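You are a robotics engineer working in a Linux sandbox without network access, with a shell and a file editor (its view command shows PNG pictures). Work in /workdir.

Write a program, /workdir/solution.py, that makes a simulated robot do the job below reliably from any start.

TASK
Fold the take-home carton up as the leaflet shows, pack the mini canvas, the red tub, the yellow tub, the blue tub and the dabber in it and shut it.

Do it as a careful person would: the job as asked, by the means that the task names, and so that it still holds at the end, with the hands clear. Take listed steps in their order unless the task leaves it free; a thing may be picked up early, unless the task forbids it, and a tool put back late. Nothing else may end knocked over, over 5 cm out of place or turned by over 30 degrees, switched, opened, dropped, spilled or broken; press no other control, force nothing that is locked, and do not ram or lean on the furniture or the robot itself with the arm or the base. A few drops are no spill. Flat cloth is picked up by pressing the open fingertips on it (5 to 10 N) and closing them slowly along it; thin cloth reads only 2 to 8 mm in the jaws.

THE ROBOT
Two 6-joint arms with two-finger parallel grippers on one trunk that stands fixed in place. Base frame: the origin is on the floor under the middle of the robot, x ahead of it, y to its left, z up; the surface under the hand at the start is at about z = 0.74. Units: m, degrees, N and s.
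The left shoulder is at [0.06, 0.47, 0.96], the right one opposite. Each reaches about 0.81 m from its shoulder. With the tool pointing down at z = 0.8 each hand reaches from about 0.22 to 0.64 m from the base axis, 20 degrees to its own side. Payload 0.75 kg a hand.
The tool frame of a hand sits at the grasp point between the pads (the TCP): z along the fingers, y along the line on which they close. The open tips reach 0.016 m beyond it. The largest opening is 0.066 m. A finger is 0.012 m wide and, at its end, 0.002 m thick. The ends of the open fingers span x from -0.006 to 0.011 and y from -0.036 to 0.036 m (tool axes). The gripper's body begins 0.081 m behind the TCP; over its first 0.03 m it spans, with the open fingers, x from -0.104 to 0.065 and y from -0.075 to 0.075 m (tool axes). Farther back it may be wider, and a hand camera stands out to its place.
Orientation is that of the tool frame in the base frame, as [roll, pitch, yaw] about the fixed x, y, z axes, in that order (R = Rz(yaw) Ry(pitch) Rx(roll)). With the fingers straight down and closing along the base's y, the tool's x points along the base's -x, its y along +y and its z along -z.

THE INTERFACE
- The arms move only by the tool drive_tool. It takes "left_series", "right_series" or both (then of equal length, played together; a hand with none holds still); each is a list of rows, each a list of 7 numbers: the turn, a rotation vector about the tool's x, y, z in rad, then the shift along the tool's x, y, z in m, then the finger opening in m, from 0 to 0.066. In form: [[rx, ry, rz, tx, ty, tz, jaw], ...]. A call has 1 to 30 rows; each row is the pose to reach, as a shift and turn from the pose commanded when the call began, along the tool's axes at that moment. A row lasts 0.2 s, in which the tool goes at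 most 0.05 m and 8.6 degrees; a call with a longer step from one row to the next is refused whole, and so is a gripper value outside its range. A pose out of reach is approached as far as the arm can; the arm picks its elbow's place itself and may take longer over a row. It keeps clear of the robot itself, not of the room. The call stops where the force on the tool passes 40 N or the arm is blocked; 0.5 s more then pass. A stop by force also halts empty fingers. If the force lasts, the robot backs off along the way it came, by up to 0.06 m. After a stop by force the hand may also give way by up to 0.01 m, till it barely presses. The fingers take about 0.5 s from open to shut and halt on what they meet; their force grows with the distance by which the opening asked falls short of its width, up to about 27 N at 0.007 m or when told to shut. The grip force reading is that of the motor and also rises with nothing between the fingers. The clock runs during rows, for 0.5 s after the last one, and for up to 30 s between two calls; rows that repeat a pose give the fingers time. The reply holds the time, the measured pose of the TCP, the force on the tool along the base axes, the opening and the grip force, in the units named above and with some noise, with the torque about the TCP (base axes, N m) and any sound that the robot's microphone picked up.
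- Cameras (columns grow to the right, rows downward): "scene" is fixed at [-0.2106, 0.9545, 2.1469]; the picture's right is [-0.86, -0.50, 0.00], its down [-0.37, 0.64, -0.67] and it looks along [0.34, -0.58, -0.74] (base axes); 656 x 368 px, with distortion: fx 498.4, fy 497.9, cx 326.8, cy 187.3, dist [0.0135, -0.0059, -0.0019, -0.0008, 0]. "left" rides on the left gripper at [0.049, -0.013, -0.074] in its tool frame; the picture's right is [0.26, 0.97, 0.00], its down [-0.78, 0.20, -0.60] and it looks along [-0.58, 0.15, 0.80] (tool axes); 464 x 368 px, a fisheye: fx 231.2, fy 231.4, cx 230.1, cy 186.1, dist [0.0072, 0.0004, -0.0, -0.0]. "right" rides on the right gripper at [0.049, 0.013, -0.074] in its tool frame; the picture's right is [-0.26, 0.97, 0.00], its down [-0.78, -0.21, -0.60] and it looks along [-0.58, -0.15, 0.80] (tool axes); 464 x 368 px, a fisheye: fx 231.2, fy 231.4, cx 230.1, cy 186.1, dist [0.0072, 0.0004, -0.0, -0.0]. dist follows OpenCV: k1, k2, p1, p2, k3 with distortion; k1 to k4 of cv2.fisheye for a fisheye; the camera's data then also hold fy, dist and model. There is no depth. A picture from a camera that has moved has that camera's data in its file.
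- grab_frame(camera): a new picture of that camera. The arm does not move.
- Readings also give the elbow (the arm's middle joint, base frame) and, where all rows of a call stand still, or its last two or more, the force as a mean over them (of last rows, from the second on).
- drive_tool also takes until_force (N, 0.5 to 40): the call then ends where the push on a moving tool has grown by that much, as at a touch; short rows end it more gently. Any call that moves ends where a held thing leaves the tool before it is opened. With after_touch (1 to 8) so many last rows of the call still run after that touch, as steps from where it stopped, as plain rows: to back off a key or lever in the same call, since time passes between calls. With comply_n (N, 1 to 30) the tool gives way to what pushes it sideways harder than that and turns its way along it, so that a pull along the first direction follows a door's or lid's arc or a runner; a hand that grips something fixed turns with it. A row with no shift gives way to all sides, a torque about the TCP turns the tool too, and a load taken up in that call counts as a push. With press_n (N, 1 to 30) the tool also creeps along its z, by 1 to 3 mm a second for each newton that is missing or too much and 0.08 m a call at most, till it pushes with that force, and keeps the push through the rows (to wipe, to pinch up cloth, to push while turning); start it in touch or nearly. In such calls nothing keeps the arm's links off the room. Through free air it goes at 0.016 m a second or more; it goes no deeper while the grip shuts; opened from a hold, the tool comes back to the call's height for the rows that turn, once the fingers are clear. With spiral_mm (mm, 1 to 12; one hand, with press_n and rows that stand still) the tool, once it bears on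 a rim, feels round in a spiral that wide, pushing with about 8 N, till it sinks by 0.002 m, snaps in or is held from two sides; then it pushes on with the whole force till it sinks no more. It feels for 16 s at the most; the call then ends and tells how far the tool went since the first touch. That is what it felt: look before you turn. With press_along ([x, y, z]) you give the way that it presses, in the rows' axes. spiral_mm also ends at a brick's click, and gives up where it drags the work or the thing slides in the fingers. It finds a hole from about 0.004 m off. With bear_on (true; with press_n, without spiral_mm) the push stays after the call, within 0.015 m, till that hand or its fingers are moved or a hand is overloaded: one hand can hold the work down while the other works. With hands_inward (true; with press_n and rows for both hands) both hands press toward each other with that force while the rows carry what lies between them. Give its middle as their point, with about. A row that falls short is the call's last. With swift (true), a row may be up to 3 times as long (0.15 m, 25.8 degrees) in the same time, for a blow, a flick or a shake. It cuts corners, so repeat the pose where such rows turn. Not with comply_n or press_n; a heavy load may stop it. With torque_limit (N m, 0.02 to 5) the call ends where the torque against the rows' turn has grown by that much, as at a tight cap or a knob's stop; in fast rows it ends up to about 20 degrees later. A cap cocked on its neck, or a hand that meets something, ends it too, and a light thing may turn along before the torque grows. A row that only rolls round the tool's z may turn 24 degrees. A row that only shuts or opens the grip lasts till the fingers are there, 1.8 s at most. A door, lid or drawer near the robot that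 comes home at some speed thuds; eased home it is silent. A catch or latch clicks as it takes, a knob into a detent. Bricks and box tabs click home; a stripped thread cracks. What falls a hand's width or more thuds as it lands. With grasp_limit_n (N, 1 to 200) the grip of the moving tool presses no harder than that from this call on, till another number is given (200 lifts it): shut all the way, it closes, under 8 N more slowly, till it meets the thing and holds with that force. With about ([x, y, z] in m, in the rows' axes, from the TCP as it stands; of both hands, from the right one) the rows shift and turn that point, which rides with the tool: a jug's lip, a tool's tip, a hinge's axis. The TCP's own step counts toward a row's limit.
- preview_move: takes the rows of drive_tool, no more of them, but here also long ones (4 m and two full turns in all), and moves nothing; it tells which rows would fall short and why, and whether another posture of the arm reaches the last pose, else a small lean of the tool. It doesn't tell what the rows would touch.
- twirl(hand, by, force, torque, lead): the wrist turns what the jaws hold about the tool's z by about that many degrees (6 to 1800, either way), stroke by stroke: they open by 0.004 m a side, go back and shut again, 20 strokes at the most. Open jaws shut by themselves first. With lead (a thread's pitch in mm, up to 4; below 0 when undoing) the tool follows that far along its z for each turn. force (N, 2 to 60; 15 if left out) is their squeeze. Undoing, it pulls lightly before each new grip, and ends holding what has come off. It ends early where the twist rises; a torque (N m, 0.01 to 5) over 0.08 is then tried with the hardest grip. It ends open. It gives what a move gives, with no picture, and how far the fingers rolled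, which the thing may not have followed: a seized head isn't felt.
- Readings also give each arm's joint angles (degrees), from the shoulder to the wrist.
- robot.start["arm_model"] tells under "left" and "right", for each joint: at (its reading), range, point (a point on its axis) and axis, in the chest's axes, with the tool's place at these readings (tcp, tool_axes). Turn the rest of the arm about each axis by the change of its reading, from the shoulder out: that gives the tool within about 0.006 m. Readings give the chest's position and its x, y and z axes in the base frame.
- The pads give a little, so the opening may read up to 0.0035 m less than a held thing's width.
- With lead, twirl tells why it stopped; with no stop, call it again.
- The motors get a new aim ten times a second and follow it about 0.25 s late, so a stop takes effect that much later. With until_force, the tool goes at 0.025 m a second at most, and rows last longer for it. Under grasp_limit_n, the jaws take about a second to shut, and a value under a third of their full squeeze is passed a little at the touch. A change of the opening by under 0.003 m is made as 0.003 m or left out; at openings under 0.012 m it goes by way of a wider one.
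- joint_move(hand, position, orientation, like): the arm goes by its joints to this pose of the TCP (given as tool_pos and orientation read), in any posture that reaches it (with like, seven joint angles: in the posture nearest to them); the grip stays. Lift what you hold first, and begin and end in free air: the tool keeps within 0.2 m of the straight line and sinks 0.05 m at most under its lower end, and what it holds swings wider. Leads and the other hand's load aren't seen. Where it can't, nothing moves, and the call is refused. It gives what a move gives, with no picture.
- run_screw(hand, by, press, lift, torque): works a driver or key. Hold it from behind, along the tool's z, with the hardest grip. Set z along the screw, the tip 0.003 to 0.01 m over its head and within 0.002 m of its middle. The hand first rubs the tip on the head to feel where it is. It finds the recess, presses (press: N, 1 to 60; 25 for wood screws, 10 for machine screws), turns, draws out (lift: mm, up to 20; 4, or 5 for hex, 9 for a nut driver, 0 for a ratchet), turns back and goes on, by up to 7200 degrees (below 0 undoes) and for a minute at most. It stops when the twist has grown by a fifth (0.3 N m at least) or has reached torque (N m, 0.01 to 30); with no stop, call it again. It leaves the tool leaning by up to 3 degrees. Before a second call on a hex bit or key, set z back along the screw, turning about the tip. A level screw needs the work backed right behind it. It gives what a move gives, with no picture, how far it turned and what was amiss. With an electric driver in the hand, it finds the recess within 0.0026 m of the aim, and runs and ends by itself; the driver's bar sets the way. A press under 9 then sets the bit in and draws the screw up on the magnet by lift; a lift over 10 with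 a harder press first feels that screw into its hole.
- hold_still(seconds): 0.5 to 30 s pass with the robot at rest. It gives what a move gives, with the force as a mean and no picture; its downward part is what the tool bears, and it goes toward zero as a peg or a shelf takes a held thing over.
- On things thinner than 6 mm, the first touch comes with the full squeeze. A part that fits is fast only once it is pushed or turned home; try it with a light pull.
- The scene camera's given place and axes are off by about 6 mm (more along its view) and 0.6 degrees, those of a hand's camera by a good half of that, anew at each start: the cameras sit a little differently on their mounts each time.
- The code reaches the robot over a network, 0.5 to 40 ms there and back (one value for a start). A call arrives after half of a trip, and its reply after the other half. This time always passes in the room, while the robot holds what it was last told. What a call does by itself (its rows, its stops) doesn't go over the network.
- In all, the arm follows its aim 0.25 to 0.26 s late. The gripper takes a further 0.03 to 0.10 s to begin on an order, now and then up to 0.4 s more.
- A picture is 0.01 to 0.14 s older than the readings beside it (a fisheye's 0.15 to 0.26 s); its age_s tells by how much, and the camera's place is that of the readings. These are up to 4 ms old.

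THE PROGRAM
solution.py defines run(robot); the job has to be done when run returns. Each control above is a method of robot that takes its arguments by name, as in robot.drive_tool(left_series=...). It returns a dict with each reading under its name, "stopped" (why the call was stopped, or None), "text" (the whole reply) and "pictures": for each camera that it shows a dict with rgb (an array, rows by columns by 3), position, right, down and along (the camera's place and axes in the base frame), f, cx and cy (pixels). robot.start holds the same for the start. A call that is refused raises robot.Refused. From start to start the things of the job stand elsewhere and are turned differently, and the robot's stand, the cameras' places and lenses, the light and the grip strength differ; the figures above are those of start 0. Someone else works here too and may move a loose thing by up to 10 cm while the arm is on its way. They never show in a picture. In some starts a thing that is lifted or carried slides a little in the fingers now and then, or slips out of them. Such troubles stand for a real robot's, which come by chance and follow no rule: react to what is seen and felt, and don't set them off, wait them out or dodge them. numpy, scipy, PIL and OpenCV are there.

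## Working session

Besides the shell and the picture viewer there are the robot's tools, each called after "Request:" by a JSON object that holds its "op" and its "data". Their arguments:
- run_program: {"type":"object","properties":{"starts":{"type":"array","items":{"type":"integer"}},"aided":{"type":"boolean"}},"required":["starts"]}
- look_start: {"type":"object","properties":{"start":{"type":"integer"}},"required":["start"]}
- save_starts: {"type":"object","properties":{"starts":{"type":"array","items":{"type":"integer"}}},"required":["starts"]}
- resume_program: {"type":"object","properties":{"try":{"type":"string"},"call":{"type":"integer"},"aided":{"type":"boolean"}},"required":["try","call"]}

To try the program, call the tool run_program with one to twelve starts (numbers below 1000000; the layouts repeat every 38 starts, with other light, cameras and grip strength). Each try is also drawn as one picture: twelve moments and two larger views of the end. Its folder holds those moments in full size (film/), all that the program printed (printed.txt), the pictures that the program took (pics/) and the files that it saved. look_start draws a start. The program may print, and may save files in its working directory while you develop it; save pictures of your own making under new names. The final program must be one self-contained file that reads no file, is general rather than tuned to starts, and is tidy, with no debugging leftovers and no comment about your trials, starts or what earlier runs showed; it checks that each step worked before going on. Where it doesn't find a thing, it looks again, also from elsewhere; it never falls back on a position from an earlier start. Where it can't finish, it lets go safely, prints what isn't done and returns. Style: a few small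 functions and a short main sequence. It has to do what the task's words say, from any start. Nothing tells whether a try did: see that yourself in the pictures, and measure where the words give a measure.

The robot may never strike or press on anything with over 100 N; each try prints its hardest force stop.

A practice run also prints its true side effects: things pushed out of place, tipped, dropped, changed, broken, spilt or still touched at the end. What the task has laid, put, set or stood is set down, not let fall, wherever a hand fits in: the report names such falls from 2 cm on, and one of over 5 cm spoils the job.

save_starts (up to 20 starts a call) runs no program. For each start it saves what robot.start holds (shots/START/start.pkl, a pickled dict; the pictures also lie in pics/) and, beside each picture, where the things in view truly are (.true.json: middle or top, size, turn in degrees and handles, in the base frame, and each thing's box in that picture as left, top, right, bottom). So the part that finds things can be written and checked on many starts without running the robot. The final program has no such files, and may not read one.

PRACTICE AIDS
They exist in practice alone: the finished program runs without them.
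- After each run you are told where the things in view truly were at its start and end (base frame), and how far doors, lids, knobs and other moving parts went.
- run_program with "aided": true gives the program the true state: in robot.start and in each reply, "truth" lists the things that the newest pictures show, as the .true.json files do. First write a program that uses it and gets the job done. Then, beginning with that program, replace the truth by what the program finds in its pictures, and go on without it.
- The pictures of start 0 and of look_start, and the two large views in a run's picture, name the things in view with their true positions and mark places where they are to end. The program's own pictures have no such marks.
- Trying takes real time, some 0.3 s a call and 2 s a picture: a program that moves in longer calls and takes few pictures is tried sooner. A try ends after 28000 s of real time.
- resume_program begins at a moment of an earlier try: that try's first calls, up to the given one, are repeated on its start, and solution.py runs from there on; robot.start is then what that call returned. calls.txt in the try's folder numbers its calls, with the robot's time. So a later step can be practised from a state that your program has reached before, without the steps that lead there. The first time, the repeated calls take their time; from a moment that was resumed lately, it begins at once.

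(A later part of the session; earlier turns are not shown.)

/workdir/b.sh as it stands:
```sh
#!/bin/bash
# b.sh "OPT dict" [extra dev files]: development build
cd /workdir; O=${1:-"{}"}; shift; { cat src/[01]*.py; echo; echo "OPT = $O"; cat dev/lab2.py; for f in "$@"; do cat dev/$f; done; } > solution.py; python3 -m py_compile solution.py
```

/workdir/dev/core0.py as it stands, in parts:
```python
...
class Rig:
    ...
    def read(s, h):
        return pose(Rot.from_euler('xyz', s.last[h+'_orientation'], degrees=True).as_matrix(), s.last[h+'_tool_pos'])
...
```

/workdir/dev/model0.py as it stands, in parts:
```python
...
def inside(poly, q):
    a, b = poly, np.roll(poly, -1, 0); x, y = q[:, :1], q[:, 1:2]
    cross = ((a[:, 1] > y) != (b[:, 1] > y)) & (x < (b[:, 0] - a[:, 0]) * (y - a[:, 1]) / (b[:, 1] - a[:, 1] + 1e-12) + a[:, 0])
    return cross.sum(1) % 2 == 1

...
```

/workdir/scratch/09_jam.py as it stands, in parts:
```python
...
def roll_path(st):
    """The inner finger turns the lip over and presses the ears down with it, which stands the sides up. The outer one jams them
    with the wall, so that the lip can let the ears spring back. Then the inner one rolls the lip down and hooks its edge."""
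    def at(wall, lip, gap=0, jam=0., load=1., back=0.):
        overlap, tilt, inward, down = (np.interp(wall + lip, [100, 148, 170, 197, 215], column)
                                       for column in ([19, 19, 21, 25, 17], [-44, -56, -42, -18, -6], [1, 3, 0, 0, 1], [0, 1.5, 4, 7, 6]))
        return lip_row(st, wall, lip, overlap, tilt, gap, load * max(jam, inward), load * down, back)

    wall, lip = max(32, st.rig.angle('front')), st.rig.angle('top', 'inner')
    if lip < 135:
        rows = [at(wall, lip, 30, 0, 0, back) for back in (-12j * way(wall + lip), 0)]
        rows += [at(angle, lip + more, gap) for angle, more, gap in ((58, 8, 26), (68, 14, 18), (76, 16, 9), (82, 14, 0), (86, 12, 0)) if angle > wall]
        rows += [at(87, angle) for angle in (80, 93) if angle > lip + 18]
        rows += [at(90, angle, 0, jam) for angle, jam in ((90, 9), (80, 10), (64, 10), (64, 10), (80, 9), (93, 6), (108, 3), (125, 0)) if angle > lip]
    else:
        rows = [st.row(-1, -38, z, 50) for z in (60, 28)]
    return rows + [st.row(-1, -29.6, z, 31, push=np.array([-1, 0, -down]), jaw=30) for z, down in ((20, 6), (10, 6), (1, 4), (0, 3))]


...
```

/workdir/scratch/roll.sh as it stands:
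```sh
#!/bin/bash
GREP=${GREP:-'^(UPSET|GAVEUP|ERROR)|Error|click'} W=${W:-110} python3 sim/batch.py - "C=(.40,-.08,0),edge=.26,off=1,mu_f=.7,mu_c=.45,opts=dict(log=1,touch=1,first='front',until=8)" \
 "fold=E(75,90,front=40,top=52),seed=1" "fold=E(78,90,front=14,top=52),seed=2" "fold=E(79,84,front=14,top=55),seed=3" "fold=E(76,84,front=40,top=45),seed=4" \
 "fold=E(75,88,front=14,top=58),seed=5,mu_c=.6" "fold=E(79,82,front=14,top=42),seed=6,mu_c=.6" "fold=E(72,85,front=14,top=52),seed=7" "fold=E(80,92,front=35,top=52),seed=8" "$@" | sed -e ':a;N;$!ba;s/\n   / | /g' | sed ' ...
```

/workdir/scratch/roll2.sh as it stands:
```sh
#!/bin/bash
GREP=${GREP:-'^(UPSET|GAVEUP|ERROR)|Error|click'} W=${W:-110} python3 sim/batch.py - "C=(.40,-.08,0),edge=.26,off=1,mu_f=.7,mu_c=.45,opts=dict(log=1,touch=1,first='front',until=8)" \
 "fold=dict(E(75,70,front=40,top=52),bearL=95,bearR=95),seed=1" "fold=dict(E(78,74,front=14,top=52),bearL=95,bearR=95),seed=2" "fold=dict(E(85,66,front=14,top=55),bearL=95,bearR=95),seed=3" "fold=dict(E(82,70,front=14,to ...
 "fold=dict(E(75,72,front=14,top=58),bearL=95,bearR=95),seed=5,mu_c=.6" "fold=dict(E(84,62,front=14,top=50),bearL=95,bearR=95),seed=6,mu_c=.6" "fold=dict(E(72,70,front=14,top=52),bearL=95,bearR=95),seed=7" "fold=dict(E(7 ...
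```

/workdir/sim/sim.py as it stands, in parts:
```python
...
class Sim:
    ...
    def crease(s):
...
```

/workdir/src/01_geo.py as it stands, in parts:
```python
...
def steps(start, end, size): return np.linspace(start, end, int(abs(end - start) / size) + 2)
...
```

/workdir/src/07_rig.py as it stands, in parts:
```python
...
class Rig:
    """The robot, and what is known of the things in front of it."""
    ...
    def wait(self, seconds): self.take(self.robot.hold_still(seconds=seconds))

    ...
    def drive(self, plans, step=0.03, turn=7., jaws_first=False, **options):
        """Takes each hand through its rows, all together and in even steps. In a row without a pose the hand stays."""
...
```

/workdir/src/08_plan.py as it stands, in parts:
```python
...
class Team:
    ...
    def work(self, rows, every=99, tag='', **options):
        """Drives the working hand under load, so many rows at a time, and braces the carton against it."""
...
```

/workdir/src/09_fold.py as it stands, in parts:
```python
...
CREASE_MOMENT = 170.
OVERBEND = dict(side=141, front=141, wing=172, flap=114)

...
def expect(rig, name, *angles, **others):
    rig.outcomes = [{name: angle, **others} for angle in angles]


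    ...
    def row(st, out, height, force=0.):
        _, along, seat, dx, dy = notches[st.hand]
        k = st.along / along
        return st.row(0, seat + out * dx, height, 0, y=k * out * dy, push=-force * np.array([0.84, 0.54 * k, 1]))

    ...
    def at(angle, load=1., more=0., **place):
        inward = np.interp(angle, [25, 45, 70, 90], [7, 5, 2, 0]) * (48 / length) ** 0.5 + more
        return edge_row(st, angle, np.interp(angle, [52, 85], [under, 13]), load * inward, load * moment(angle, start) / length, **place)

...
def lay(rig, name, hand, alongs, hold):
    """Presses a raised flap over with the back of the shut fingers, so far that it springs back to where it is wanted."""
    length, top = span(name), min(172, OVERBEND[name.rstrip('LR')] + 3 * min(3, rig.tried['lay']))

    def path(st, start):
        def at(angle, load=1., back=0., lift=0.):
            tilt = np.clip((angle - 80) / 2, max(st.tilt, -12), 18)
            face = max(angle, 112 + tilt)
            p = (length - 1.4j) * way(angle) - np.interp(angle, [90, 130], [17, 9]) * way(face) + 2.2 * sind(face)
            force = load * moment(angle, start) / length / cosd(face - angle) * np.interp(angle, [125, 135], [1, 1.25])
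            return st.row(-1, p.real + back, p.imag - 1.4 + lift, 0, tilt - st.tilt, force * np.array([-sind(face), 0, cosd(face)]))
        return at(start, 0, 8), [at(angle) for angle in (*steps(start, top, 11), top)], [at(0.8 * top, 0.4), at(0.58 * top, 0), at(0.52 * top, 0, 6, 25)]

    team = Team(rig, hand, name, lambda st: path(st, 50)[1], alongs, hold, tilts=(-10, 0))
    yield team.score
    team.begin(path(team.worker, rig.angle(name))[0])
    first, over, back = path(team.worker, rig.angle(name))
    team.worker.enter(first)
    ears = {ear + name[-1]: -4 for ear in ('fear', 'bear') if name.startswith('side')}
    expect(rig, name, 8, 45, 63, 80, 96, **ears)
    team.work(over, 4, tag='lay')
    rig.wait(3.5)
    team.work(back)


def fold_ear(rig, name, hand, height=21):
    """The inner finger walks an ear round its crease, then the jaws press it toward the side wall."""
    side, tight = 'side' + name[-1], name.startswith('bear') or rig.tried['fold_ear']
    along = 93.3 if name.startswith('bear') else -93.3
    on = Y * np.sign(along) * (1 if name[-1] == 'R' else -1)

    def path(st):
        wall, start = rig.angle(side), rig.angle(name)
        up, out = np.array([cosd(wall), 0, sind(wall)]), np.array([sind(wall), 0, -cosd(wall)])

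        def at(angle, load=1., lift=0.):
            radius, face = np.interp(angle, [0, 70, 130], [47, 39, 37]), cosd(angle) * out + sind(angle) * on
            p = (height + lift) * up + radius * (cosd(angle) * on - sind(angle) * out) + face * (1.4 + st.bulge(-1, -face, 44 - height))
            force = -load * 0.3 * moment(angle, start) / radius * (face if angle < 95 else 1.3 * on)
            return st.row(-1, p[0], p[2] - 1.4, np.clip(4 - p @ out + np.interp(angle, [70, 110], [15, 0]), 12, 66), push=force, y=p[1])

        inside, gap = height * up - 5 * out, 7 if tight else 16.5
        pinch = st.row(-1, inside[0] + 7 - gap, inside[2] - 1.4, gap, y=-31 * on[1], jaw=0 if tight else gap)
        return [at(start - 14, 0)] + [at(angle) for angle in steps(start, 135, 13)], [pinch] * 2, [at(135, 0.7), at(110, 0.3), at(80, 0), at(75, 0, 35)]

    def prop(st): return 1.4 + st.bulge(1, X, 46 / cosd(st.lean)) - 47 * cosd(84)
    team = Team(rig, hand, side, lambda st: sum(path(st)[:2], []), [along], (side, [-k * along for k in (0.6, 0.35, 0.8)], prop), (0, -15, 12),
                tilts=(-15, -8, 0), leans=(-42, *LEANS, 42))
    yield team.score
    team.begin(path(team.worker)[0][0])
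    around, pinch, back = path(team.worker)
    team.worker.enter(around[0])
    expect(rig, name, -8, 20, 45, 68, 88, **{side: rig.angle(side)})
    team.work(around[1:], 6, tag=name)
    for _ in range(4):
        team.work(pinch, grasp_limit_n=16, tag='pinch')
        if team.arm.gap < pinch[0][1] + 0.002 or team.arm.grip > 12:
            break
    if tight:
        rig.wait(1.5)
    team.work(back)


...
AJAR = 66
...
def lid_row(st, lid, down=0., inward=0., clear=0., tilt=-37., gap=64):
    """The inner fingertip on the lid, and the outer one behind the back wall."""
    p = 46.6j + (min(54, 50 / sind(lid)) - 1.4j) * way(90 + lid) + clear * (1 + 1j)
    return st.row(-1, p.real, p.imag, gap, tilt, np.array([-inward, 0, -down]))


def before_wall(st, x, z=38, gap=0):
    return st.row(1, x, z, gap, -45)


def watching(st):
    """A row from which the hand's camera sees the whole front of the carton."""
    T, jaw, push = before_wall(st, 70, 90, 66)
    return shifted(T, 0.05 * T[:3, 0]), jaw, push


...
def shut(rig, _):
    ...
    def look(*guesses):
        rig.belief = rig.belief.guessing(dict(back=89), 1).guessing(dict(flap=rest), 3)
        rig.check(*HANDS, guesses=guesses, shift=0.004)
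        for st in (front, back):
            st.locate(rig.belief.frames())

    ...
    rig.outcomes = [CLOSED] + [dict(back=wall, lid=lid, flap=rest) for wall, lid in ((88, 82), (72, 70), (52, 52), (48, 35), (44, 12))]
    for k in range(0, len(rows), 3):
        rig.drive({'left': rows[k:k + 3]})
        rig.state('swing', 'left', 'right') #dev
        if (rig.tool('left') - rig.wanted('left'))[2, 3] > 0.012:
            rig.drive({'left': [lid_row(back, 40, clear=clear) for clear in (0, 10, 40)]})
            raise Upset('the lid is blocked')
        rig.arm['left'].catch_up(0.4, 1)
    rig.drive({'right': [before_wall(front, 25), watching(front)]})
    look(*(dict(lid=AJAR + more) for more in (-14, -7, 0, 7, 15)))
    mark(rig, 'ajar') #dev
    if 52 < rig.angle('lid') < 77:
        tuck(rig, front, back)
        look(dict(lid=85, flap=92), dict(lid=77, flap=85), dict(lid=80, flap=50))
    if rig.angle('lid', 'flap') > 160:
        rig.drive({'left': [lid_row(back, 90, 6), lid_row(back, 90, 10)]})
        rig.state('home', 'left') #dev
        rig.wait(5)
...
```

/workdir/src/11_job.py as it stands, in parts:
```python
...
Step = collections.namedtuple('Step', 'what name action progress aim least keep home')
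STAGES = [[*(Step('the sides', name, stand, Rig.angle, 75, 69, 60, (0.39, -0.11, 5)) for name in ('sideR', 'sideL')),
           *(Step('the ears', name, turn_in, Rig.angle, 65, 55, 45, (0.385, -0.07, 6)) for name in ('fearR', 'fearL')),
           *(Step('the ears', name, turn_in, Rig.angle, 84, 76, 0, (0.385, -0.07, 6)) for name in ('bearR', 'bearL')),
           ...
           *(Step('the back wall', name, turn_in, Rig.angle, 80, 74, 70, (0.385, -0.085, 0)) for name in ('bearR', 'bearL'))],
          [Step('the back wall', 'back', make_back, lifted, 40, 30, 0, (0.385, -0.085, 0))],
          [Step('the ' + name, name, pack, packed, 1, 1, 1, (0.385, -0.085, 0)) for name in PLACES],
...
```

```bash
cd /workdir && cp scratch/09_jam.py src/09_fold.py && sed -i 's/rows += \[at(87, angle) for angle in (80, 93) if angle > lip + 18\]/rows += [at(87, angle) for angle in (82, 96, 98) if angle > lip + 18]/' src/09_fold.py && scratch/roll2.sh; scratch/roll.sh;  for k in 4 6; do grep -A1 " \(over\) " scratch/batch$k.txt | sed 's/| hold [0-9]*//; s/| \[0.*//; s/l:.>base[^ ]* //g; s/bear.=[0-9]* //g' | sed -e ':a;N;$!ba;s/\n      / ::/g' | cut -c1-200; echo; done
```

```text
--0 (E(75,70,front=40,top=52),bearR=95),seed=1: t=40 peak 26 front=90 top=90 inner=90 sideL=90 fearL=90 sideR=90 fearR=90 |    !! 28 heard: click, click
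--1 (E(78,74,front=14,top=52),bearR=95),seed=2: t=49 peak 27 front=90 top=90 inner=90 sideL=90 fearL=90 sideR=90 fearR=90 |    !! 37 heard: click, click
--2 (E(85,66,front=14,top=55),bearR=95),seed=3: t=50 peak 24 front=90 top=90 inner=90 sideL=90 fearL=90 sideR=90 fearR=90 |    !! 38 heard: click, click
--3 (E(82,70,front=14,top=48),bearR=95),seed=4: t=47 peak 25 front=90 top=90 inner=90 sideL=90 fearL=90 sideR=90 fearR=90 |    !! 38 heard: click, click
--4 (E(75,72,front=14,top=58),bearR=95),seed=5,mu_c=.6: t=47 peak 35 front=90 top=90 inner=90 sideL=90 fearL=90 sideR=90 fearR=90 |    !! 35 heard: click, click
--5 (E(84,62,front=14,top=50),bearR=95),seed=6,mu_c=.6: t=49 peak 26 front=90 top=90 inner=90 sideL=90 fearL=90 sideR=90 fearR=90 |    !! 38 heard: click, click
--6 (E(72,70,front=14,top=52),bearR=95),seed=7: t=48 peak 26 front=90 top=90 inner=90 sideL=90 fearL=90 sideR=90 fearR=90 |    !! 38 heard: click, click
--7 (E(78,78,front=35,top=52),bearR=95),seed=8,mu_c=.3: t=40 peak 26 front=90 top=90 inner=90 sideL=90 fearL=90 sideR=90 fearR=90 |    !! 28 heard: click, click
--0 E(75,90,front=40,top=52),seed=1: t=25 peak 42 front=47 top=52 inner=2 sideL=75 fearL=90 sideR=75 fearR=90 | UPSET 21 force
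--1 E(78,90,front=14,top=52),seed=2: t=48 peak 28 front=90 top=90 inner=90 sideL=90 fearL=90 sideR=90 fearR=90 |    !! 36 heard: click, click
--2 E(79,84,front=14,top=55),seed=3: t=49 peak 24 front=90 top=90 inner=90 sideL=90 fearL=90 sideR=90 fearR=90 |    !! 37 heard: click, click
--3 E(76,84,front=40,top=45),seed=4: t=40 peak 27 front=90 top=90 inner=90 sideL=90 fearL=90 sideR=90 fearR=90 |    !! 35 heard: click, click
--4 E(75,88,front=14,top=58),seed=5,mu_c=.6: t=33 peak 40 front=47 top=58 inner=5 sideL=75 fearL=88 sideR=75 fearR=88 | UPSET 28 force
--5 E(79,82,front=14,top=42),seed=6,mu_c=.6: t=17 peak 16 front=13 top=53 sideL=79 fearL=82 sideR=79 fearR=82 bearR=82
--6 E(72,85,front=14,top=52),seed=7: t=34 peak 43 front=47 top=52 sideL=72 fearL=85 sideR=72 fearR=85 | UPSET 29 force
--7 E(80,92,front=35,top=52),seed=8: t=40 peak 25 front=90 top=90 inner=90 sideL=90 fearL=90 sideR=90 fearR=90 |    !! 28 heard: click, click
 #21 over | r [ 1 -119  48] e[1 4 1] F[-4 -5 7] gap 57.6/0  | front=59 top=68 inner=2 fearL=88 fearR=88  :: r:p>inner[0,1,0]
 #22 over | r [0 -99 46] e[1 -1 -1] F[0 -1 -5] gap 46.1/0  | front=70 top=79 inner=4 fearL=94 fearR=94  :: r:p>inner[0,1,-2]
 #23 over | r [1 -92 48] e[1 -5 -1] F[-1 -3 -3] gap 39.4/2  | front=76 sideL=77 fearL=102 sideR=77 fearR=102  :: r:p>inner[0,-1,-2] r:m>front[1,4,-1]
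 #24 over | r [2 -85 48] e[2 1 2] F[0 -0 -1] gap 31.8/3  | front=87 sideL=83 fearL=116 sideR=83 fearR=116  :: r:p>inner[1,-1,-7] r:m>front[-1,2,1] inner>fearL[-1,0,-3] inner>fearR[1,0,-3]
 #25 over | r [1 -82 52] e[1 2 5] F[-1 -12 12] gap 39.1/2  | front=92 top=61 inner=1 fearL=104 fearR=104  :: r:m>front[1,10,-7] front>fearL[1,6,-1] front>fearR[-1,6,-1]
 #26 over | r [2 -82 49] e[2 2 2] F[0 -6 2] gap 33.2/3  | top=70 inner=9 fearL=107 fearR=107  :: r:p>inner[1,3,-10] r:m>front[-1,3,1] front>fearL[-4,6,0] front>fearR[4,6,0] inner>fearL[-5,-1,-11] inne
 #27 over | r [2 -83 50] e[2 -1 14] F[-8 -9 26] gap 30.5/0  | top=79 inner=12 sideL=88 sideR=88  :: r:p>inner[4,7,-21] front>fearL[-3,6,0] front>fearR[3,6,0] inner>fearL[-9,-3,-17] inner>fearR[9,-3,-1

 #20 over | r [-2 -124  49] e[-2 2 -0] F[-4 -6 7] gap 55.5/0  | front=59 top=60 inner=2 fearL=85 fearR=85  :: r:p>inner[0,1,0]
 #21 over | r [-2 -97 48] e[-2 1 -1] F[-5 -7 8] gap 47.8/0  | front=75 top=67 fearL=93 fearR=93  :: r:p>inner[0,2,-1]
 #22 over | r [-2 -90 49] e[-2 -3 -2] F[-2 -2 -4] gap 41.6/2  | front=79 top=70 inner=4 sideL=74 fearL=101 sideR=74 fearR=101  :: r:p>inner[1,0,-2] r:m>front[1,3,0]
 #23 over | r [-0 -86 48] e[-0 0 1] F[-1 -0 -0] gap 32.0/1  | front=86 top=79 inner=6 sideL=83 fearL=113 sideR=83 fearR=113  :: r:p>inner[2,1,-6] inner>fearL[-1,0,-2] inner>fearR[1,0,-2]
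 #24 over | r [-0 -81 50] e[-0 3 3] F[-2 -9 11] gap 34.8/4  | front=92 top=69 inner=4 sideL=81 sideR=81  :: r:p>inner[0,0,-3] r:m>front[2,9,-4] front>fearL[-1,6,0] front>fearR[1,6,0] inner>fearL[0,0,-
 #25 over | r [0 -82 54] e[0 3 3] F[-1 -9 9] gap 44.0/0  | top=51 inner=-0 sideL=78 fearL=105 sideR=78 fearR=105  :: r:m>front[2,10,-6] front>fearL[0,7,0] front>fearR[0,7,0]
 #26 over | r [0 -81 47] e[0 2 -0] F[0 -6 -1] gap 38.7/0  | top=65 inner=5 sideL=81 fearL=111 sideR=81 fearR=111  :: r:p>inner[0,5,-4] r:m>front[0,2,-1] front>fearL[-3,6,0] front>fearR[3,6,0] inner>fe
 #27 over | r [1 -83 46] e[1 2 2] F[-6 -6 16] gap 28.4/3  | front=90 top=86 inner=8 sideL=90 fearL=114 sideR=90 fearR=114  :: r:p>inner[2,0,-11] r:m>front[0,2,1] top>sideL[-2,0,0] top>sideR[2,0,0] inn
 #28 over | r [1 -83 50] e[1 -0 27] F[-14 -11 37] gap 28.9/0  | inner=12  :: r:p>inner[10,9,-33] top>sideL[-12,3,0] top>sideR[12,3,0] inner>sideL[-2,1,0] inner>fearL[0,0,-19] inner>sideR[2,1,0] inner>
```

```bash
cd /workdir && python3 - <<'EOF'
p='src/09_fold.py'; s=open(p).read()
s=s.replace("OVERBEND = dict(side=141,","OVERBEND = dict(side=149,")
s=s.replace("ears = {ear + name[-1]: -4 for","ears = {ear + name[-1]: -13 for").replace("expect(rig, name, 8, 45, 63, 80, 96, **ears)","expect(rig, name, 8, 45, 63, 83, 96, **ears)")
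s=s.replace('''    """The inner finger walks an ear round its crease, then the jaws press it toward the side wall."""
    side, tight = 'side' + name[-1], name.startswith('bear') or rig.tried['fold_ear']
''','''    """The inner finger walks an ear round its crease. A back ear is then squeezed against its side wall, to clear the back wall's way;
    a front ear is left to spring against the front wall."""
    side, squeezes = 'side' + name[-1], 4 * (name.startswith('bear') or rig.tried['fold_ear'] > 1)
''')
s=s.replace('''        inside, gap = height * up - 5 * out, 7 if tight else 16.5
        pinch = st.row(-1, inside[0] + 7 - gap, inside[2] - 1.4, gap, y=-31 * on[1], jaw=0 if tight else gap)
        return [at(start - 14, 0)] + [at(angle) for angle in steps(start, 135, 13)], [pinch] * 2, [at(135, 0.7), at(110, 0.3), at(80, 0), at(75, 0, 35)]
''','''        inside = height * up - 5 * out
        pinch = [st.row(-1, inside[0], inside[2] - 1.4, 7, y=-31 * on[1], jaw=0)] * 2 if squeezes else []
        return [at(start - 14, 0)] + [at(angle) for angle in steps(start, 135, 13)], pinch, [at(135, 0.7), at(110, 0.3), at(68, 0), at(62, 0, 35)]
''')
s=s.replace('''    for _ in range(4):
        team.work(pinch, grasp_limit_n=16, tag='pinch')
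        if team.arm.gap < pinch[0][1] + 0.002 or team.arm.grip > 12:
            break
    if tight:
        rig.wait(1.5)
''','''    for _ in range(squeezes):
        team.work(pinch, grasp_limit_n=16, tag='pinch')
        if team.arm.gap < 0.002 or team.arm.grip > 12:
            break
    rig.wait(1.5)
''')
open(p,'w').write(s)
p='src/11_job.py'; s=open(p).read()
s=s.replace("stand, Rig.angle, 75, 69, 60, (0.39, -0.11, 5)","stand, Rig.angle, 76, 70, 60, (0.39, -0.11, 5)").replace("turn_in, Rig.angle, 65, 55, 45,","turn_in, Rig.angle, 60, 55, 45,")
open(p,'w').write(s)
EOF
grep -n "def fold_ear" -A42 src/09_fold.py | tail -20; GREP='^(ACT|MOVE|UPSET|WRONG|MENDED|GAVEUP|ERROR|FINI)|Error|!!|^  ->' W=120 timeout 570 python3 sim/batch.py - "off=1,mu_f=.7,mu_c=.45,opts=dict(log=0,nopack=1,upto='wingL')" "**layout(1)" "**layout(10)" | sed -e ':a;N;$!ba;s/\n     ->/ ->/g' | cut -c1-170
```

```text
199-    team = Team(rig, hand, side, lambda st: sum(path(st)[:2], []), [along], (side, [-k * along for k in (0.6, 0.35, 0.8)], prop), (0, -15, 12),
200-                tilts=(-15, -8, 0), leans=(-42, *LEANS, 42))
201-    yield team.score
202-    team.begin(path(team.worker)[0][0])
203-    around, pinch, back = path(team.worker)
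204-    team.worker.enter(around[0])
205-    expect(rig, name, -8, 20, 45, 68, 88, **{side: rig.angle(side)})
206-    team.work(around[1:], 6, tag=name)
207-    for _ in range(squeezes):
208-        team.work(pinch, grasp_limit_n=16, tag='pinch')
209-        if team.arm.gap < 0.002 or team.arm.grip > 12:
210-            break
211-    rig.wait(1.5)
212-    team.work(back)
213-
214-
215-def crease_lip(rig):
216-    """Takes the lip of the half raised front wall by its faces, pushes the wall down on the table by it and bends it over."""
217-    def path(st):
218-        def at(wall, lip, gap=0., clear=0., down=0., tilt=None):
--0 **layout(1): t=326 at [ 0.412 -0.049] -5 peak 28 front=90 top=90 inner=90 sideL=90 fearL=90 bearL=95 sideR=90 fearR=90 bearR=95
   MOVE slide [ 0.39 -0.11] 5 -> 18 t=14 [ 0.395 -0.109] 5
   ACT sideR start_flap 3.9 -> 38 t=32 [ 0.396 -0.109] 5 sideR=16(16)
   ACT sideR scoop 4.6 -> 57 t=49 [ 0.396 -0.111] 5 sideR=48(48)
   ACT sideR lay 11.6 -> 76 t=70 [ 0.397 -0.111] 5 sideR=78(77) bearR=-13(-0)
   ACT sideL start_flap 4.0 -> 96 t=88 [ 0.398 -0.113] 5 sideL=16(16) bearR=-0(-0)
   ACT sideL scoop 3.7 -> 116 t=106 [ 0.399 -0.115] 5 sideL=49(49)
   ACT sideL lay 11.3 -> 134 t=125 [ 0.399 -0.115] 5 sideL=78(77) bearL=-13(-0)
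   ACT fearR fold_ear 7.7 -> 152 t=142 [ 0.4   -0.116] 5 bearL=-13(-0) fearR=75(75)
   ACT fearL fold_ear 7.6 -> 168 t=158 [ 0.402 -0.116] 5 fearL=75(74) bearL=-1(-0)
   MOVE carry [ 0.385 -0.07 ] 6 -> 177 t=168 [ 0.384 -0.07 ] 6
   ACT bearR fold_ear 6.9 -> 195 t=186 [ 0.385 -0.071] 6 bearR=96(95)
   MOVE carry [ 0.405 -0.05 ] -4 -> 205 t=198 [ 0.405 -0.048] -4
   ACT bearL fold_ear 5.0 -> 223 t=217 [ 0.406 -0.049] -5 bearL=95(95)
   ACT front start_flap 13.3 -> 243 t=235 [ 0.406 -0.049] -5
   ACT front start_flap 12.4 -> 264 t=252 [ 0.406 -0.049] -5 front=11(12)
   ACT front scoop 13.3 -> 285 t=272 [ 0.407 -0.049] -4 front=45(46)
   ACT front crease_lip 5.7 -> 297 t=289 [ 0.41  -0.048] -5 top=52(52)
   ACT front roll_front 10.3
      !! 322 heard: click, click -> 336 t=326 [ 0.412 -0.05 ] -5 front=91(90) top=88(90) inner=91(90) sideL=90(90) fearL=90(90) sideR=90(90) fearR=90(9
--1 **layout(10): t=325 at [ 0.408 -0.05 ] -5 peak 28 front=90 top=90 inner=90 sideL=90 fearL=90 bearL=95 sideR=90 fearR=90 bearR=95
   MOVE slide [ 0.39 -0.11] 5 -> 18 t=13 [ 0.391 -0.11 ] 5
   ACT sideR start_flap 5.0 -> 38 t=31 [ 0.392 -0.111] 5 sideR=16(16)
   ACT sideR scoop 4.5 -> 58 t=49 [ 0.392 -0.113] 5 sideR=49(49)
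   ACT sideR lay 11.6 -> 77 t=70 [ 0.393 -0.113] 5 sideR=78(77) bearR=-13(-0)
   ACT sideL start_flap 4.4 -> 97 t=88 [ 0.394 -0.115] 5 sideL=15(15) bearR=-0(-0)
   ACT sideL scoop 4.0
      !! hits 110 {('left:fisheye', 'right:fingerp'): 0.8}
      !! hits 111 {('left:fisheye', 'right:fingerp'): 0.9}
      !! hits 112 {('left:fisheye', 'right:fingerp'): 1.0}
      !! hits 113 {('left:fisheye', 'right:fingerp'): 1.6} -> 117 t=106 [ 0.396 -0.117] 5 sideL=47(48)
   ACT sideL lay 10.2 -> 135 t=125 [ 0.396 -0.118] 5 sideL=77(77) bearL=-13(-0)
   ACT fearR fold_ear 7.7 -> 153 t=142 [ 0.397 -0.118] 5 bearL=-13(-0) fearR=75(75)
   ACT fearL fold_ear 7.9
   MENDED bearL -19 0 -0.1 -> 169 t=158 [ 0.399 -0.118] 5 fearL=75(74) bearL=-0(-0)
   MOVE carry [ 0.385 -0.07 ] 6 -> 178 t=168 [ 0.384 -0.07 ] 6
   ACT bearR fold_ear 6.9 -> 196 t=186 [ 0.385 -0.071] 6 bearR=96(96)
   MOVE carry [ 0.405 -0.05 ] -4 -> 205 t=197 [ 0.403 -0.049] -4
   ACT bearL fold_ear 4.7 -> 223 t=216 [ 0.404 -0.05 ] -5 bearL=95(95)
   ACT front start_flap 13.4 -> 243 t=234 [ 0.403 -0.05 ] -5
   ACT front start_flap 12.4 -> 264 t=251 [ 0.404 -0.05 ] -5 front=12(12)
   ACT front scoop 13.3 -> 285 t=271 [ 0.404 -0.05 ] -4 front=45(46)
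   ACT front crease_lip 5.7 -> 297 t=288 [ 0.407 -0.049] -5 top=52(52)
   ACT front roll_front 10.3
      !! 321 heard: click, click -> 336 t=325 [ 0.409 -0.05 ] -5 front=92(90) top=88(90) inner=91(90) sideL=90(90) fearL=90(90) sideR=90(90) fearR=90(9
```

```bash
cd /workdir && python3 - <<'EOF'
p='src/09_fold.py'; s=open(p).read()
s=s.replace("""    rig.drive({'right': [before_wall(front, 25), watching(front)]})
    look(""","""    rig.drive({'right': [before_wall(front, 25), watching(front)], 'left': [lid_row(back, AJAR, 3.5)] * 2})
    look(""")
open(p,'w').write(s)
p='src/11_job.py'; s=open(p).read()
s=s.replace("make_back, lifted, 40, 30, 0","make_back, lifted, 34, 28, 0")
open(p,'w').write(s)
EOF
B="C=(.385,-.085,0),edge=.26,off=1,mu_f=.7,mu_c=.45,fold=TRAY(back=42,lid=4,flap=62,wingL=95,wingR=95),opts=dict(log=1,touch=1,first='lid',until=10)"
GREP='^(UPSET|GAVEUP|ERROR|FINI)|Error' python3 sim/batch.py - "$B" "seed=1" "seed=2,mu_f=1.1" "seed=3,mu_f=.5,mu_t=.25,fold=TRAY(back=42,lid=4,flap=50,wingL=95,wingR=95)" "seed=4,fold=TRAY(back=38,lid=0,flap=68,wingL=100,wingR=90)" "seed=5,mu_t=.3,fold=TRAY(back=45,lid=0,flap=56,wingL=95,wingR=95)" "seed=6,mu_c=.3" | sed -e ':a;N;$!ba;s/\n   / | /g' | sed 's/\(side\|fear\|bear\|front\|top\|inner\)[LR]*=[0-9]* //g' | cut -c1-220
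```

```text
--0 seed=1: t=33 at [ 0.384 -0.095] -0 peak 21 back=89 lid=92 flap=86 wingL=95 wingR=95 | FINISHED
--1 seed=2,mu_f=1.1: t=34 at [ 0.381 -0.096] 1 peak 20 back=89 lid=92 flap=86 wingL=95 wingR=95 | FINISHED
--2 seed=3,mu_f=.5,mu_t=.25,fold=TRAY(back=42,lid=4,flap=50,wingL=95,wingR=95): t=31 at [ 0.352 -0.231] -5 peak 22 back=45 lid=44 flap=50 wingL=95 wingR=95 | UPSET 24 the carton does not look as expected
--3 seed=4,fold=TRAY(back=38,lid=0,flap=68,wingL=100,wingR=90): t=33 at [ 0.386 -0.099] 1 peak 20 back=89 lid=91 flap=87 wingL=100 wingR=90 | FINISHED
--4 seed=5,mu_t=.3,fold=TRAY(back=45,lid=0,flap=56,wingL=95,wingR=95): t=34 at [ 0.385 -0.096] -0 peak 20 back=89 lid=92 flap=86 wingL=95 wingR=95 | FINISHED
--5 seed=6,mu_c=.3: t=34 at [ 0.384 -0.094] 0 peak 20 back=89 lid=92 flap=87 wingL=95 wingR=95 | FINISHED
```

```bash
cd /workdir && for r in 034 036 037 038 039 040; do for d in runs/${r}_*; do [ -f $d/calls.txt ] && echo "$d calls=$(wc -l < $d/calls.txt) pics=$(ls $d/pics 2>/dev/null | grep -c png) t=$(tail -1 $d/calls.txt | cut -c1-40) end=$(stat -c %y $d/calls.txt | cut -c9-19) log=$(stat -c %y $d/log.txt | cut -c9-19)"; done | head -12 | awk 'NR<=12'; done | cut -c1-150 | grep -E "^runs/0(34|38|40)"
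```

```text
runs/034_start8 calls=559 pics=48 t=559 595.8 s grab_frame end=01 00:00:00 log=28 20:59:57
runs/038_start0 calls=338 pics=116 t=338 416.2 s grab_frame end=01 00:00:00 log=28 23:25:17
runs/038_start1 calls=574 pics=180 t=574 728.2 s grab_frame end=01 00:00:00 log=28 23:41:07
runs/038_start11 calls=732 pics=221 t=732 942.6 s grab_frame end=01 00:00:00 log=28 23:54:23
runs/038_start13 calls=164 pics=61 t=164 180.4 s grab_frame end=01 00:00:00 log=28 23:08:07
runs/038_start14 calls=574 pics=180 t=574 724.7 s grab_frame end=01 00:00:00 log=28 23:40:45
runs/038_start15 calls=332 pics=118 t=332 386.6 s grab_frame end=01 00:00:00 log=28 23:22:20
runs/038_start16 calls=271 pics=95 t=271 313.1 s grab_frame end=01 00:00:00 log=28 23:17:46
runs/038_start3 calls=202 pics=71 t=202 221.7 s grab_frame end=01 00:00:00 log=28 23:09:45
runs/038_start4 calls=327 pics=109 t=327 560.8 s grab_frame end=01 00:00:00 log=28 23:31:10
runs/038_start7 calls=950 pics=282 t=950 1253.0 s grab_frame end=01 00:00:00 log=29 00:19:08
runs/038_start8 calls=659 pics=201 t=659 827.9 s grab_frame end=01 00:00:00 log=28 23:45:10
runs/038_start9 calls=345 pics=116 t=345 418.4 s grab_frame end=01 00:00:00 log=28 23:28:50
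runs/040_start1 calls=8 pics=8 t=8 5.4 s grab_frame end=01 00:00:00 log=29 01:27:44
runs/040_start10 calls=8 pics=8 t=8 4.7 s grab_frame end=01 00:00:00 log=29 01:28:29
runs/040_start11 calls=122 pics=24 t=122 116.9 s grab_frame end=01 00:00:00 log=29 01:39:28
runs/040_start12 calls=8 pics=8 t=8 4.8 s grab_frame end=01 00:00:00 log=29 01:29:09
runs/040_start13 calls=8 pics=8 t=8 5.2 s grab_frame end=01 00:00:00 log=29 01:27:44
runs/040_start15 calls=119 pics=26 t=119 115.9 s grab_frame end=01 00:00:00 log=29 01:39:07
runs/040_start2 calls=8 pics=8 t=8 4.7 s grab_frame end=01 00:00:00 log=29 01:28:24
runs/040_start4 calls=8 pics=8 t=8 4.8 s grab_frame end=01 00:00:00 log=29 01:28:25
runs/040_start5 calls=8 pics=8 t=8 5.4 s grab_frame end=01 00:00:00 log=29 01:27:42
runs/040_start6 calls=8 pics=8 t=8 4.7 s grab_frame end=01 00:00:00 log=29 01:29:09
runs/040_start7 calls=105 pics=22 t=105 100.3 s grab_frame end=01 00:00:00 log=29 01:38:51
runs/040_start8 calls=131 pics=35 t=131 133.8 s grab_frame end=01 00:00:00 log=29 01:40:39
```

```bash
cd /workdir && cp -r src old/src_041 && ./b.sh "dict(log=1,mend=1,until=1080)"
```

```text
(no output)
```

Request:
{"op": "run_program", "data": {"starts": [0,1,2,3,5,7,8,9,10,13,14,16], "aided": true}}

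```text
start 0: the program ran to its end; ended at 498 s after 418 calls; force stops 1, the hardest at 40 N; side effects: none; picture: runs/041_start0/film.png
truly, at the start (base frame, m): take-home carton middle [0.484, -0.184, 0.741], turned 19.0 degrees; mini canvas middle [0.512, -0.541, 0.754], turned -134.0 degrees; take-home carton inside top [0.483, -0.182, 0.743], turned 19.0 degrees; red tub middle [0.449, 0.401, 0.756], turned -155.0 degrees; yellow tub middle [0.479, 0.336, 0.756], turned -115.0 degrees; blue tub middle [0.51, 0.27, 0.756], turned -75.0 degrees; dabber middle [0.433, -0.458, 0.754], turned -44.0 degrees; take-home carton left side middle [0.374, -0.221, 0.741], turned to 0.0 degrees (shut 90.0, open 0.0); take-home carton left front ear middle [0.413, -0.337, 0.741], turned to -0.0 degrees (shut 90.0, open 0.0); take-home carton front wall middle [0.522, -0.298, 0.741], turned to -0.0 degrees (shut 90.0, open 0.0); take-home carton left lid wing middle [0.307, 0.01, 0.741], turned to 0.0 degrees (shut 90.0, open 0.0); take-home carton wall top middle [0.531, -0.324, 0.741], turned to -0.0 degrees (shut 90.0, open 0.0); take-home carton left back ear middle [0.336, -0.107, 0.741], turned to 0.0 degrees (shut 90.0, open 0.0); take-home carton inner wall middle [0.539, -0.35, 0.741], turned to 0.0 degrees (shut 90.0, open 0.0); take-home carton lid flap middle [0.373, 0.145, 0.741], turned to 0.0 degrees (shut 90.0, open 0.0); take-home carton lid middle [0.408, 0.04, 0.741], turned to 0.0 degrees (shut 90.0, open 0.0)
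truly, at the end (base frame, m): take-home carton middle [-0.229, -0.384, 0.046], turned 72.0 degrees; mini canvas middle [0.516, -0.548, 0.754], turned -133.0 degrees; red tub middle [0.449, 0.401, 0.756], turned -155.0 degrees; yellow tub middle [0.479, 0.336, 0.756], turned -115.0 degrees; blue tub middle [0.51, 0.27, 0.756], turned -75.0 degrees; dabber middle [0.454, -0.465, 0.754], turned -53.0 degrees; tub board middle [0.49, 0.332, 0.749], turned -155.0 degrees; canvas board middle [0.472, -0.507, 0.749], turned -133.0 degrees
truly, parts that move: take-home carton left side turns from 90 (shut) to 0 (open) degrees: 0 at the start, 0 to 145.3 on the way, 81.3 at the end; take-home carton left front ear turns from 90 (shut) to 0 (open) degrees: -0 at the start, -25.1 to 0.1 on the way, -6.8 at the end; take-home carton front wall turns from 90 (shut) to 0 (open) degrees: -0 at the start, -0.1 to 0.5 on the way, -0 at the end; take-home carton left lid wing turns from 90 (shut) to 0 (open) degrees: 0 at the start, 0 to 0 on the way, 0 at the end; take-home carton wall top turns from 90 (shut) to 0 (open) degrees: -0 at the start, -0.2 to 0.1 on the way, -0.2 at the end; take-home carton left back ear turns from 90 (shut) to 0 (open) degrees: 0 at the start, -25 to 0.9 on the way, -8.2 at the end; take-home carton inner wall turns from 90 (shut) to 0 (open) degrees: 0 at the start, -0.1 to 0.1 on the way, -0.1 at the end; take-home carton lid flap turns from 90 (shut) to 0 (open) degrees: 0 at the start, 0 to 0 on the way, 0 at the end

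start 1: the program ran to its end; ended at 310 s after 274 calls; force stops 2, the hardest at 40 N; side effects: none; picture: runs/041_start1/film.png
truly, at the start (base frame, m): take-home carton middle [0.439, -0.062, 0.741], turned 16.0 degrees; mini canvas middle [0.466, -0.38, 0.754], turned 76.0 degrees; take-home carton inside top [0.439, -0.06, 0.743], turned 16.0 degrees; red tub middle [0.318, 0.373, 0.756], turned -61.0 degrees; yellow tub middle [0.381, 0.409, 0.756], turned -21.0 degrees; blue tub middle [0.443, 0.444, 0.756], turned 19.0 degrees; dabber middle [0.576, -0.412, 0.754], turned 166.0 degrees; take-home carton left front ear middle [0.361, -0.211, 0.741], turned to -0.0 degrees (shut 90.0, open 0.0); take-home carton front wall middle [0.472, -0.178, 0.741], turned to -0.0 degrees (shut 90.0, open 0.0); take-home carton left side middle [0.328, -0.093, 0.741], turned to 0.0 degrees (shut 90.0, open 0.0); take-home carton wall top middle [0.479, -0.204, 0.741], turned to -0.0 degrees (shut 90.0, open 0.0); take-home carton inner wall middle [0.486, -0.23, 0.741], turned to 0.0 degrees (shut 90.0, open 0.0); take-home carton left lid wing middle [0.273, 0.141, 0.741], turned to 0.0 degrees (shut 90.0, open 0.0); take-home carton lid middle [0.376, 0.166, 0.741], turned to 0.0 degrees (shut 90.0, open 0.0); take-home carton left back ear middle [0.296, 0.023, 0.741], turned to 0.0 degrees (shut 90.0, open 0.0); take-home carton back wall middle [0.407, 0.055, 0.741], turned to -0.0 degrees (shut 90.0, open 0.0)
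truly, at the end (base frame, m): take-home carton middle [0.334, -0.078, 0.742], turned 14.0 degrees; mini canvas middle [0.462, -0.418, 0.754], turned 88.0 degrees; take-home carton inside top [0.333, -0.077, 0.743], turned 14.0 degrees; red tub middle [0.318, 0.373, 0.756], turned -61.0 degrees; yellow tub middle [0.381, 0.409, 0.756], turned -21.0 degrees; blue tub middle [0.443, 0.444, 0.756], turned 19.0 degrees; dabber middle [0.577, -0.426, 0.754], turned 179.0 degrees; take-home carton left back ear middle [0.192, 0.01, 0.742], turned to 0.0 degrees (shut 90.0, open 0.0); take-home carton left lid wing middle [0.172, 0.128, 0.741], turned to -1.5 degrees (shut 90.0, open 0.0); take-home carton back wall middle [0.304, 0.039, 0.742], turned to 0.1 degrees (shut 90.0, open 0.0); take-home carton lid middle [0.275, 0.151, 0.742], turned to -0.1 degrees (shut 90.0, open 0.0); take-home carton left side middle [0.221, -0.107, 0.742], turned to 0.1 degrees (shut 90.0, open 0.0); take-home carton right back ear middle [0.416, 0.067, 0.745], turned to 0.6 degrees (shut 90.0, open 0.0); take-home carton lid flap middle [0.248, 0.258, 0.742], turned to 0.1 degrees (shut 90.0, open 0.0); take-home carton right lid wing middle [0.377, 0.18, 0.742], turned to 0.0 degrees (shut 90.0, open 0.0); take-home carton right side middle [0.446, -0.05, 0.744], turned to 6.9 degrees (shut 90.0, open 0.0)
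truly, parts that move: take-home carton left front ear turns from 90 (shut) to 0 (open) degrees: -0 at the start, -0 to 0.9 on the way, 0.2 at the end; take-home carton front wall turns from 90 (shut) to 0 (open) degrees: -0 at the start, -0 to 0.4 on the way, -0 at the end; take-home carton left side turns from 90 (shut) to 0 (open) degrees: 0 at the start, 0 to 0.1 on the way, 0.1 at the end; take-home carton wall top turns from 90 (shut) to 0 (open) degrees: -0 at the start, -0.1 to 0.1 on the way, 0.1 at the end; take-home carton inner wall turns from 90 (shut) to 0 (open) degrees: 0 at the start, 0 to 0.1 on the way, 0.1 at the end; take-home carton left lid wing turns from 90 (shut) to 0 (open) degrees: 0 at the start, -2.4 to 0 on the way, -1.5 at the end; take-home carton lid turns from 90 (shut) to 0 (open) degrees: 0 at the start, -0.1 to 0 on the way, -0.1 at the end; take-home carton left back ear turns from 90 (shut) to 0 (open) degrees: 0 at the start, 0 to 0.3 on the way, 0 at the end

start 2: the program ran to its end; ended at 1091 s after 842 calls; force stops 9, the hardest at 44 N; side effects: none; picture: runs/041_start2/film.png
truly, at the start (base frame, m): take-home carton middle [0.442, -0.051, 0.741], turned -16.0 degrees; mini canvas middle [0.51, -0.366, 0.754], turned 70.0 degrees; take-home carton inside top [0.443, -0.049, 0.743], turned -16.0 degrees; red tub middle [0.523, 0.503, 0.756], turned 144.0 degrees; yellow tub middle [0.481, 0.445, 0.756], turned -176.0 degrees; blue tub middle [0.438, 0.387, 0.756], turned -136.0 degrees; dabber middle [0.617, -0.409, 0.754], turned 160.0 degrees; take-home carton left front ear middle [0.298, -0.137, 0.741], turned to -0.0 degrees (shut 90.0, open 0.0); take-home carton left side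 middle [0.331, -0.019, 0.741], turned to 0.0 degrees (shut 90.0, open 0.0); take-home carton front wall middle [0.409, -0.167, 0.741], turned to -0.0 degrees (shut 90.0, open 0.0); take-home carton wall top middle [0.402, -0.193, 0.741], turned to -0.0 degrees (shut 90.0, open 0.0); take-home carton inner wall middle [0.394, -0.219, 0.741], turned to 0.0 degrees (shut 90.0, open 0.0); take-home carton left back ear middle [0.364, 0.096, 0.741], turned to 0.0 degrees (shut 90.0, open 0.0); take-home carton left lid wing middle [0.406, 0.208, 0.741], turned to 0.0 degrees (shut 90.0, open 0.0); take-home carton back wall middle [0.475, 0.065, 0.741], turned to -0.0 degrees (shut 90.0, open 0.0); take-home carton right front ear middle [0.52, -0.2, 0.741], turned to -0.0 degrees (shut 90.0, open 0.0)
truly, at the end (base frame, m): take-home carton middle [0.391, -0.132, 0.742], turned 12.0 degrees; mini canvas middle [0.511, -0.383, 0.754], turned 75.0 degrees; take-home carton inside top [0.391, -0.13, 0.743], turned 12.0 degrees; red tub middle [0.52, 0.502, 0.756], turned 139.0 degrees; yellow tub middle [0.473, 0.448, 0.756], turned 179.0 degrees; blue tub middle [0.427, 0.393, 0.756], turned -140.0 degrees; dabber middle [0.62, -0.418, 0.754], turned 165.0 degrees; take-home carton left lid wing middle [0.256, 0.084, 0.76], turned to 93.2 degrees (shut 90.0, open 0.0); take-home carton right lid wing middle [0.435, 0.123, 0.757], turned to 58.2 degrees (shut 90.0, open 0.0); take-home carton lid middle [0.341, 0.099, 0.741], turned to 0.0 degrees (shut 90.0, open 0.0); take-home carton left back ear middle [0.306, -0.049, 0.766], turned to 77.0 degrees (shut 90.0, open 0.0); take-home carton back wall middle [0.365, -0.014, 0.742], turned to -0.0 degrees (shut 90.0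, open 0.0); take-home carton lid flap middle [0.317, 0.207, 0.742], turned to 0.1 degrees (shut 90.0, open 0.0); take-home carton right back ear middle [0.435, -0.029, 0.766], turned to 94.5 degrees (shut 90.0, open 0.0); take-home carton left side middle [0.302, -0.151, 0.766], turned to 89.2 degrees (shut 90.0, open 0.0); take-home carton right side middle [0.481, -0.112, 0.766], turned to 89.2 degrees (shut 90.0, open 0.0)
truly, parts that move: take-home carton left front ear turns from 90 (shut) to 0 (open) degrees: -0 at the start, -23 to 140.5 on the way, 89.6 at the end; take-home carton left side turns from 90 (shut) to 0 (open) degrees: 0 at the start, 0 to 144.5 on the way, 89.2 at the end; take-home carton front wall turns from 90 (shut) to 0 (open) degrees: -0 at the start, -0.1 to 96.8 on the way, 89.4 at the end; take-home carton wall top turns from 90 (shut) to 0 (open) degrees: -0 at the start, -1.2 to 107.5 on the way, 89.7 at the end; take-home carton inner wall turns from 90 (shut) to 0 (open) degrees: 0 at the start, -0.9 to 108.8 on the way, 89.4 at the end; take-home carton left back ear turns from 90 (shut) to 0 (open) degrees: 0 at the start, -23 to 172 on the way, 77 at the end; take-home carton left lid wing turns from 90 (shut) to 0 (open) degrees: 0 at the start, 0 to 172 on the way, 93.2 at the end; take-home carton back wall turns from 90 (shut) to 0 (open) degrees: -0 at the start, -0.4 to 0.4 on the way, -0 at the end

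start 3: the program ran to its end; ended at 920 s after 706 calls; force stops 6, the hardest at 45 N; side effects: none; picture: runs/041_start3/film.png
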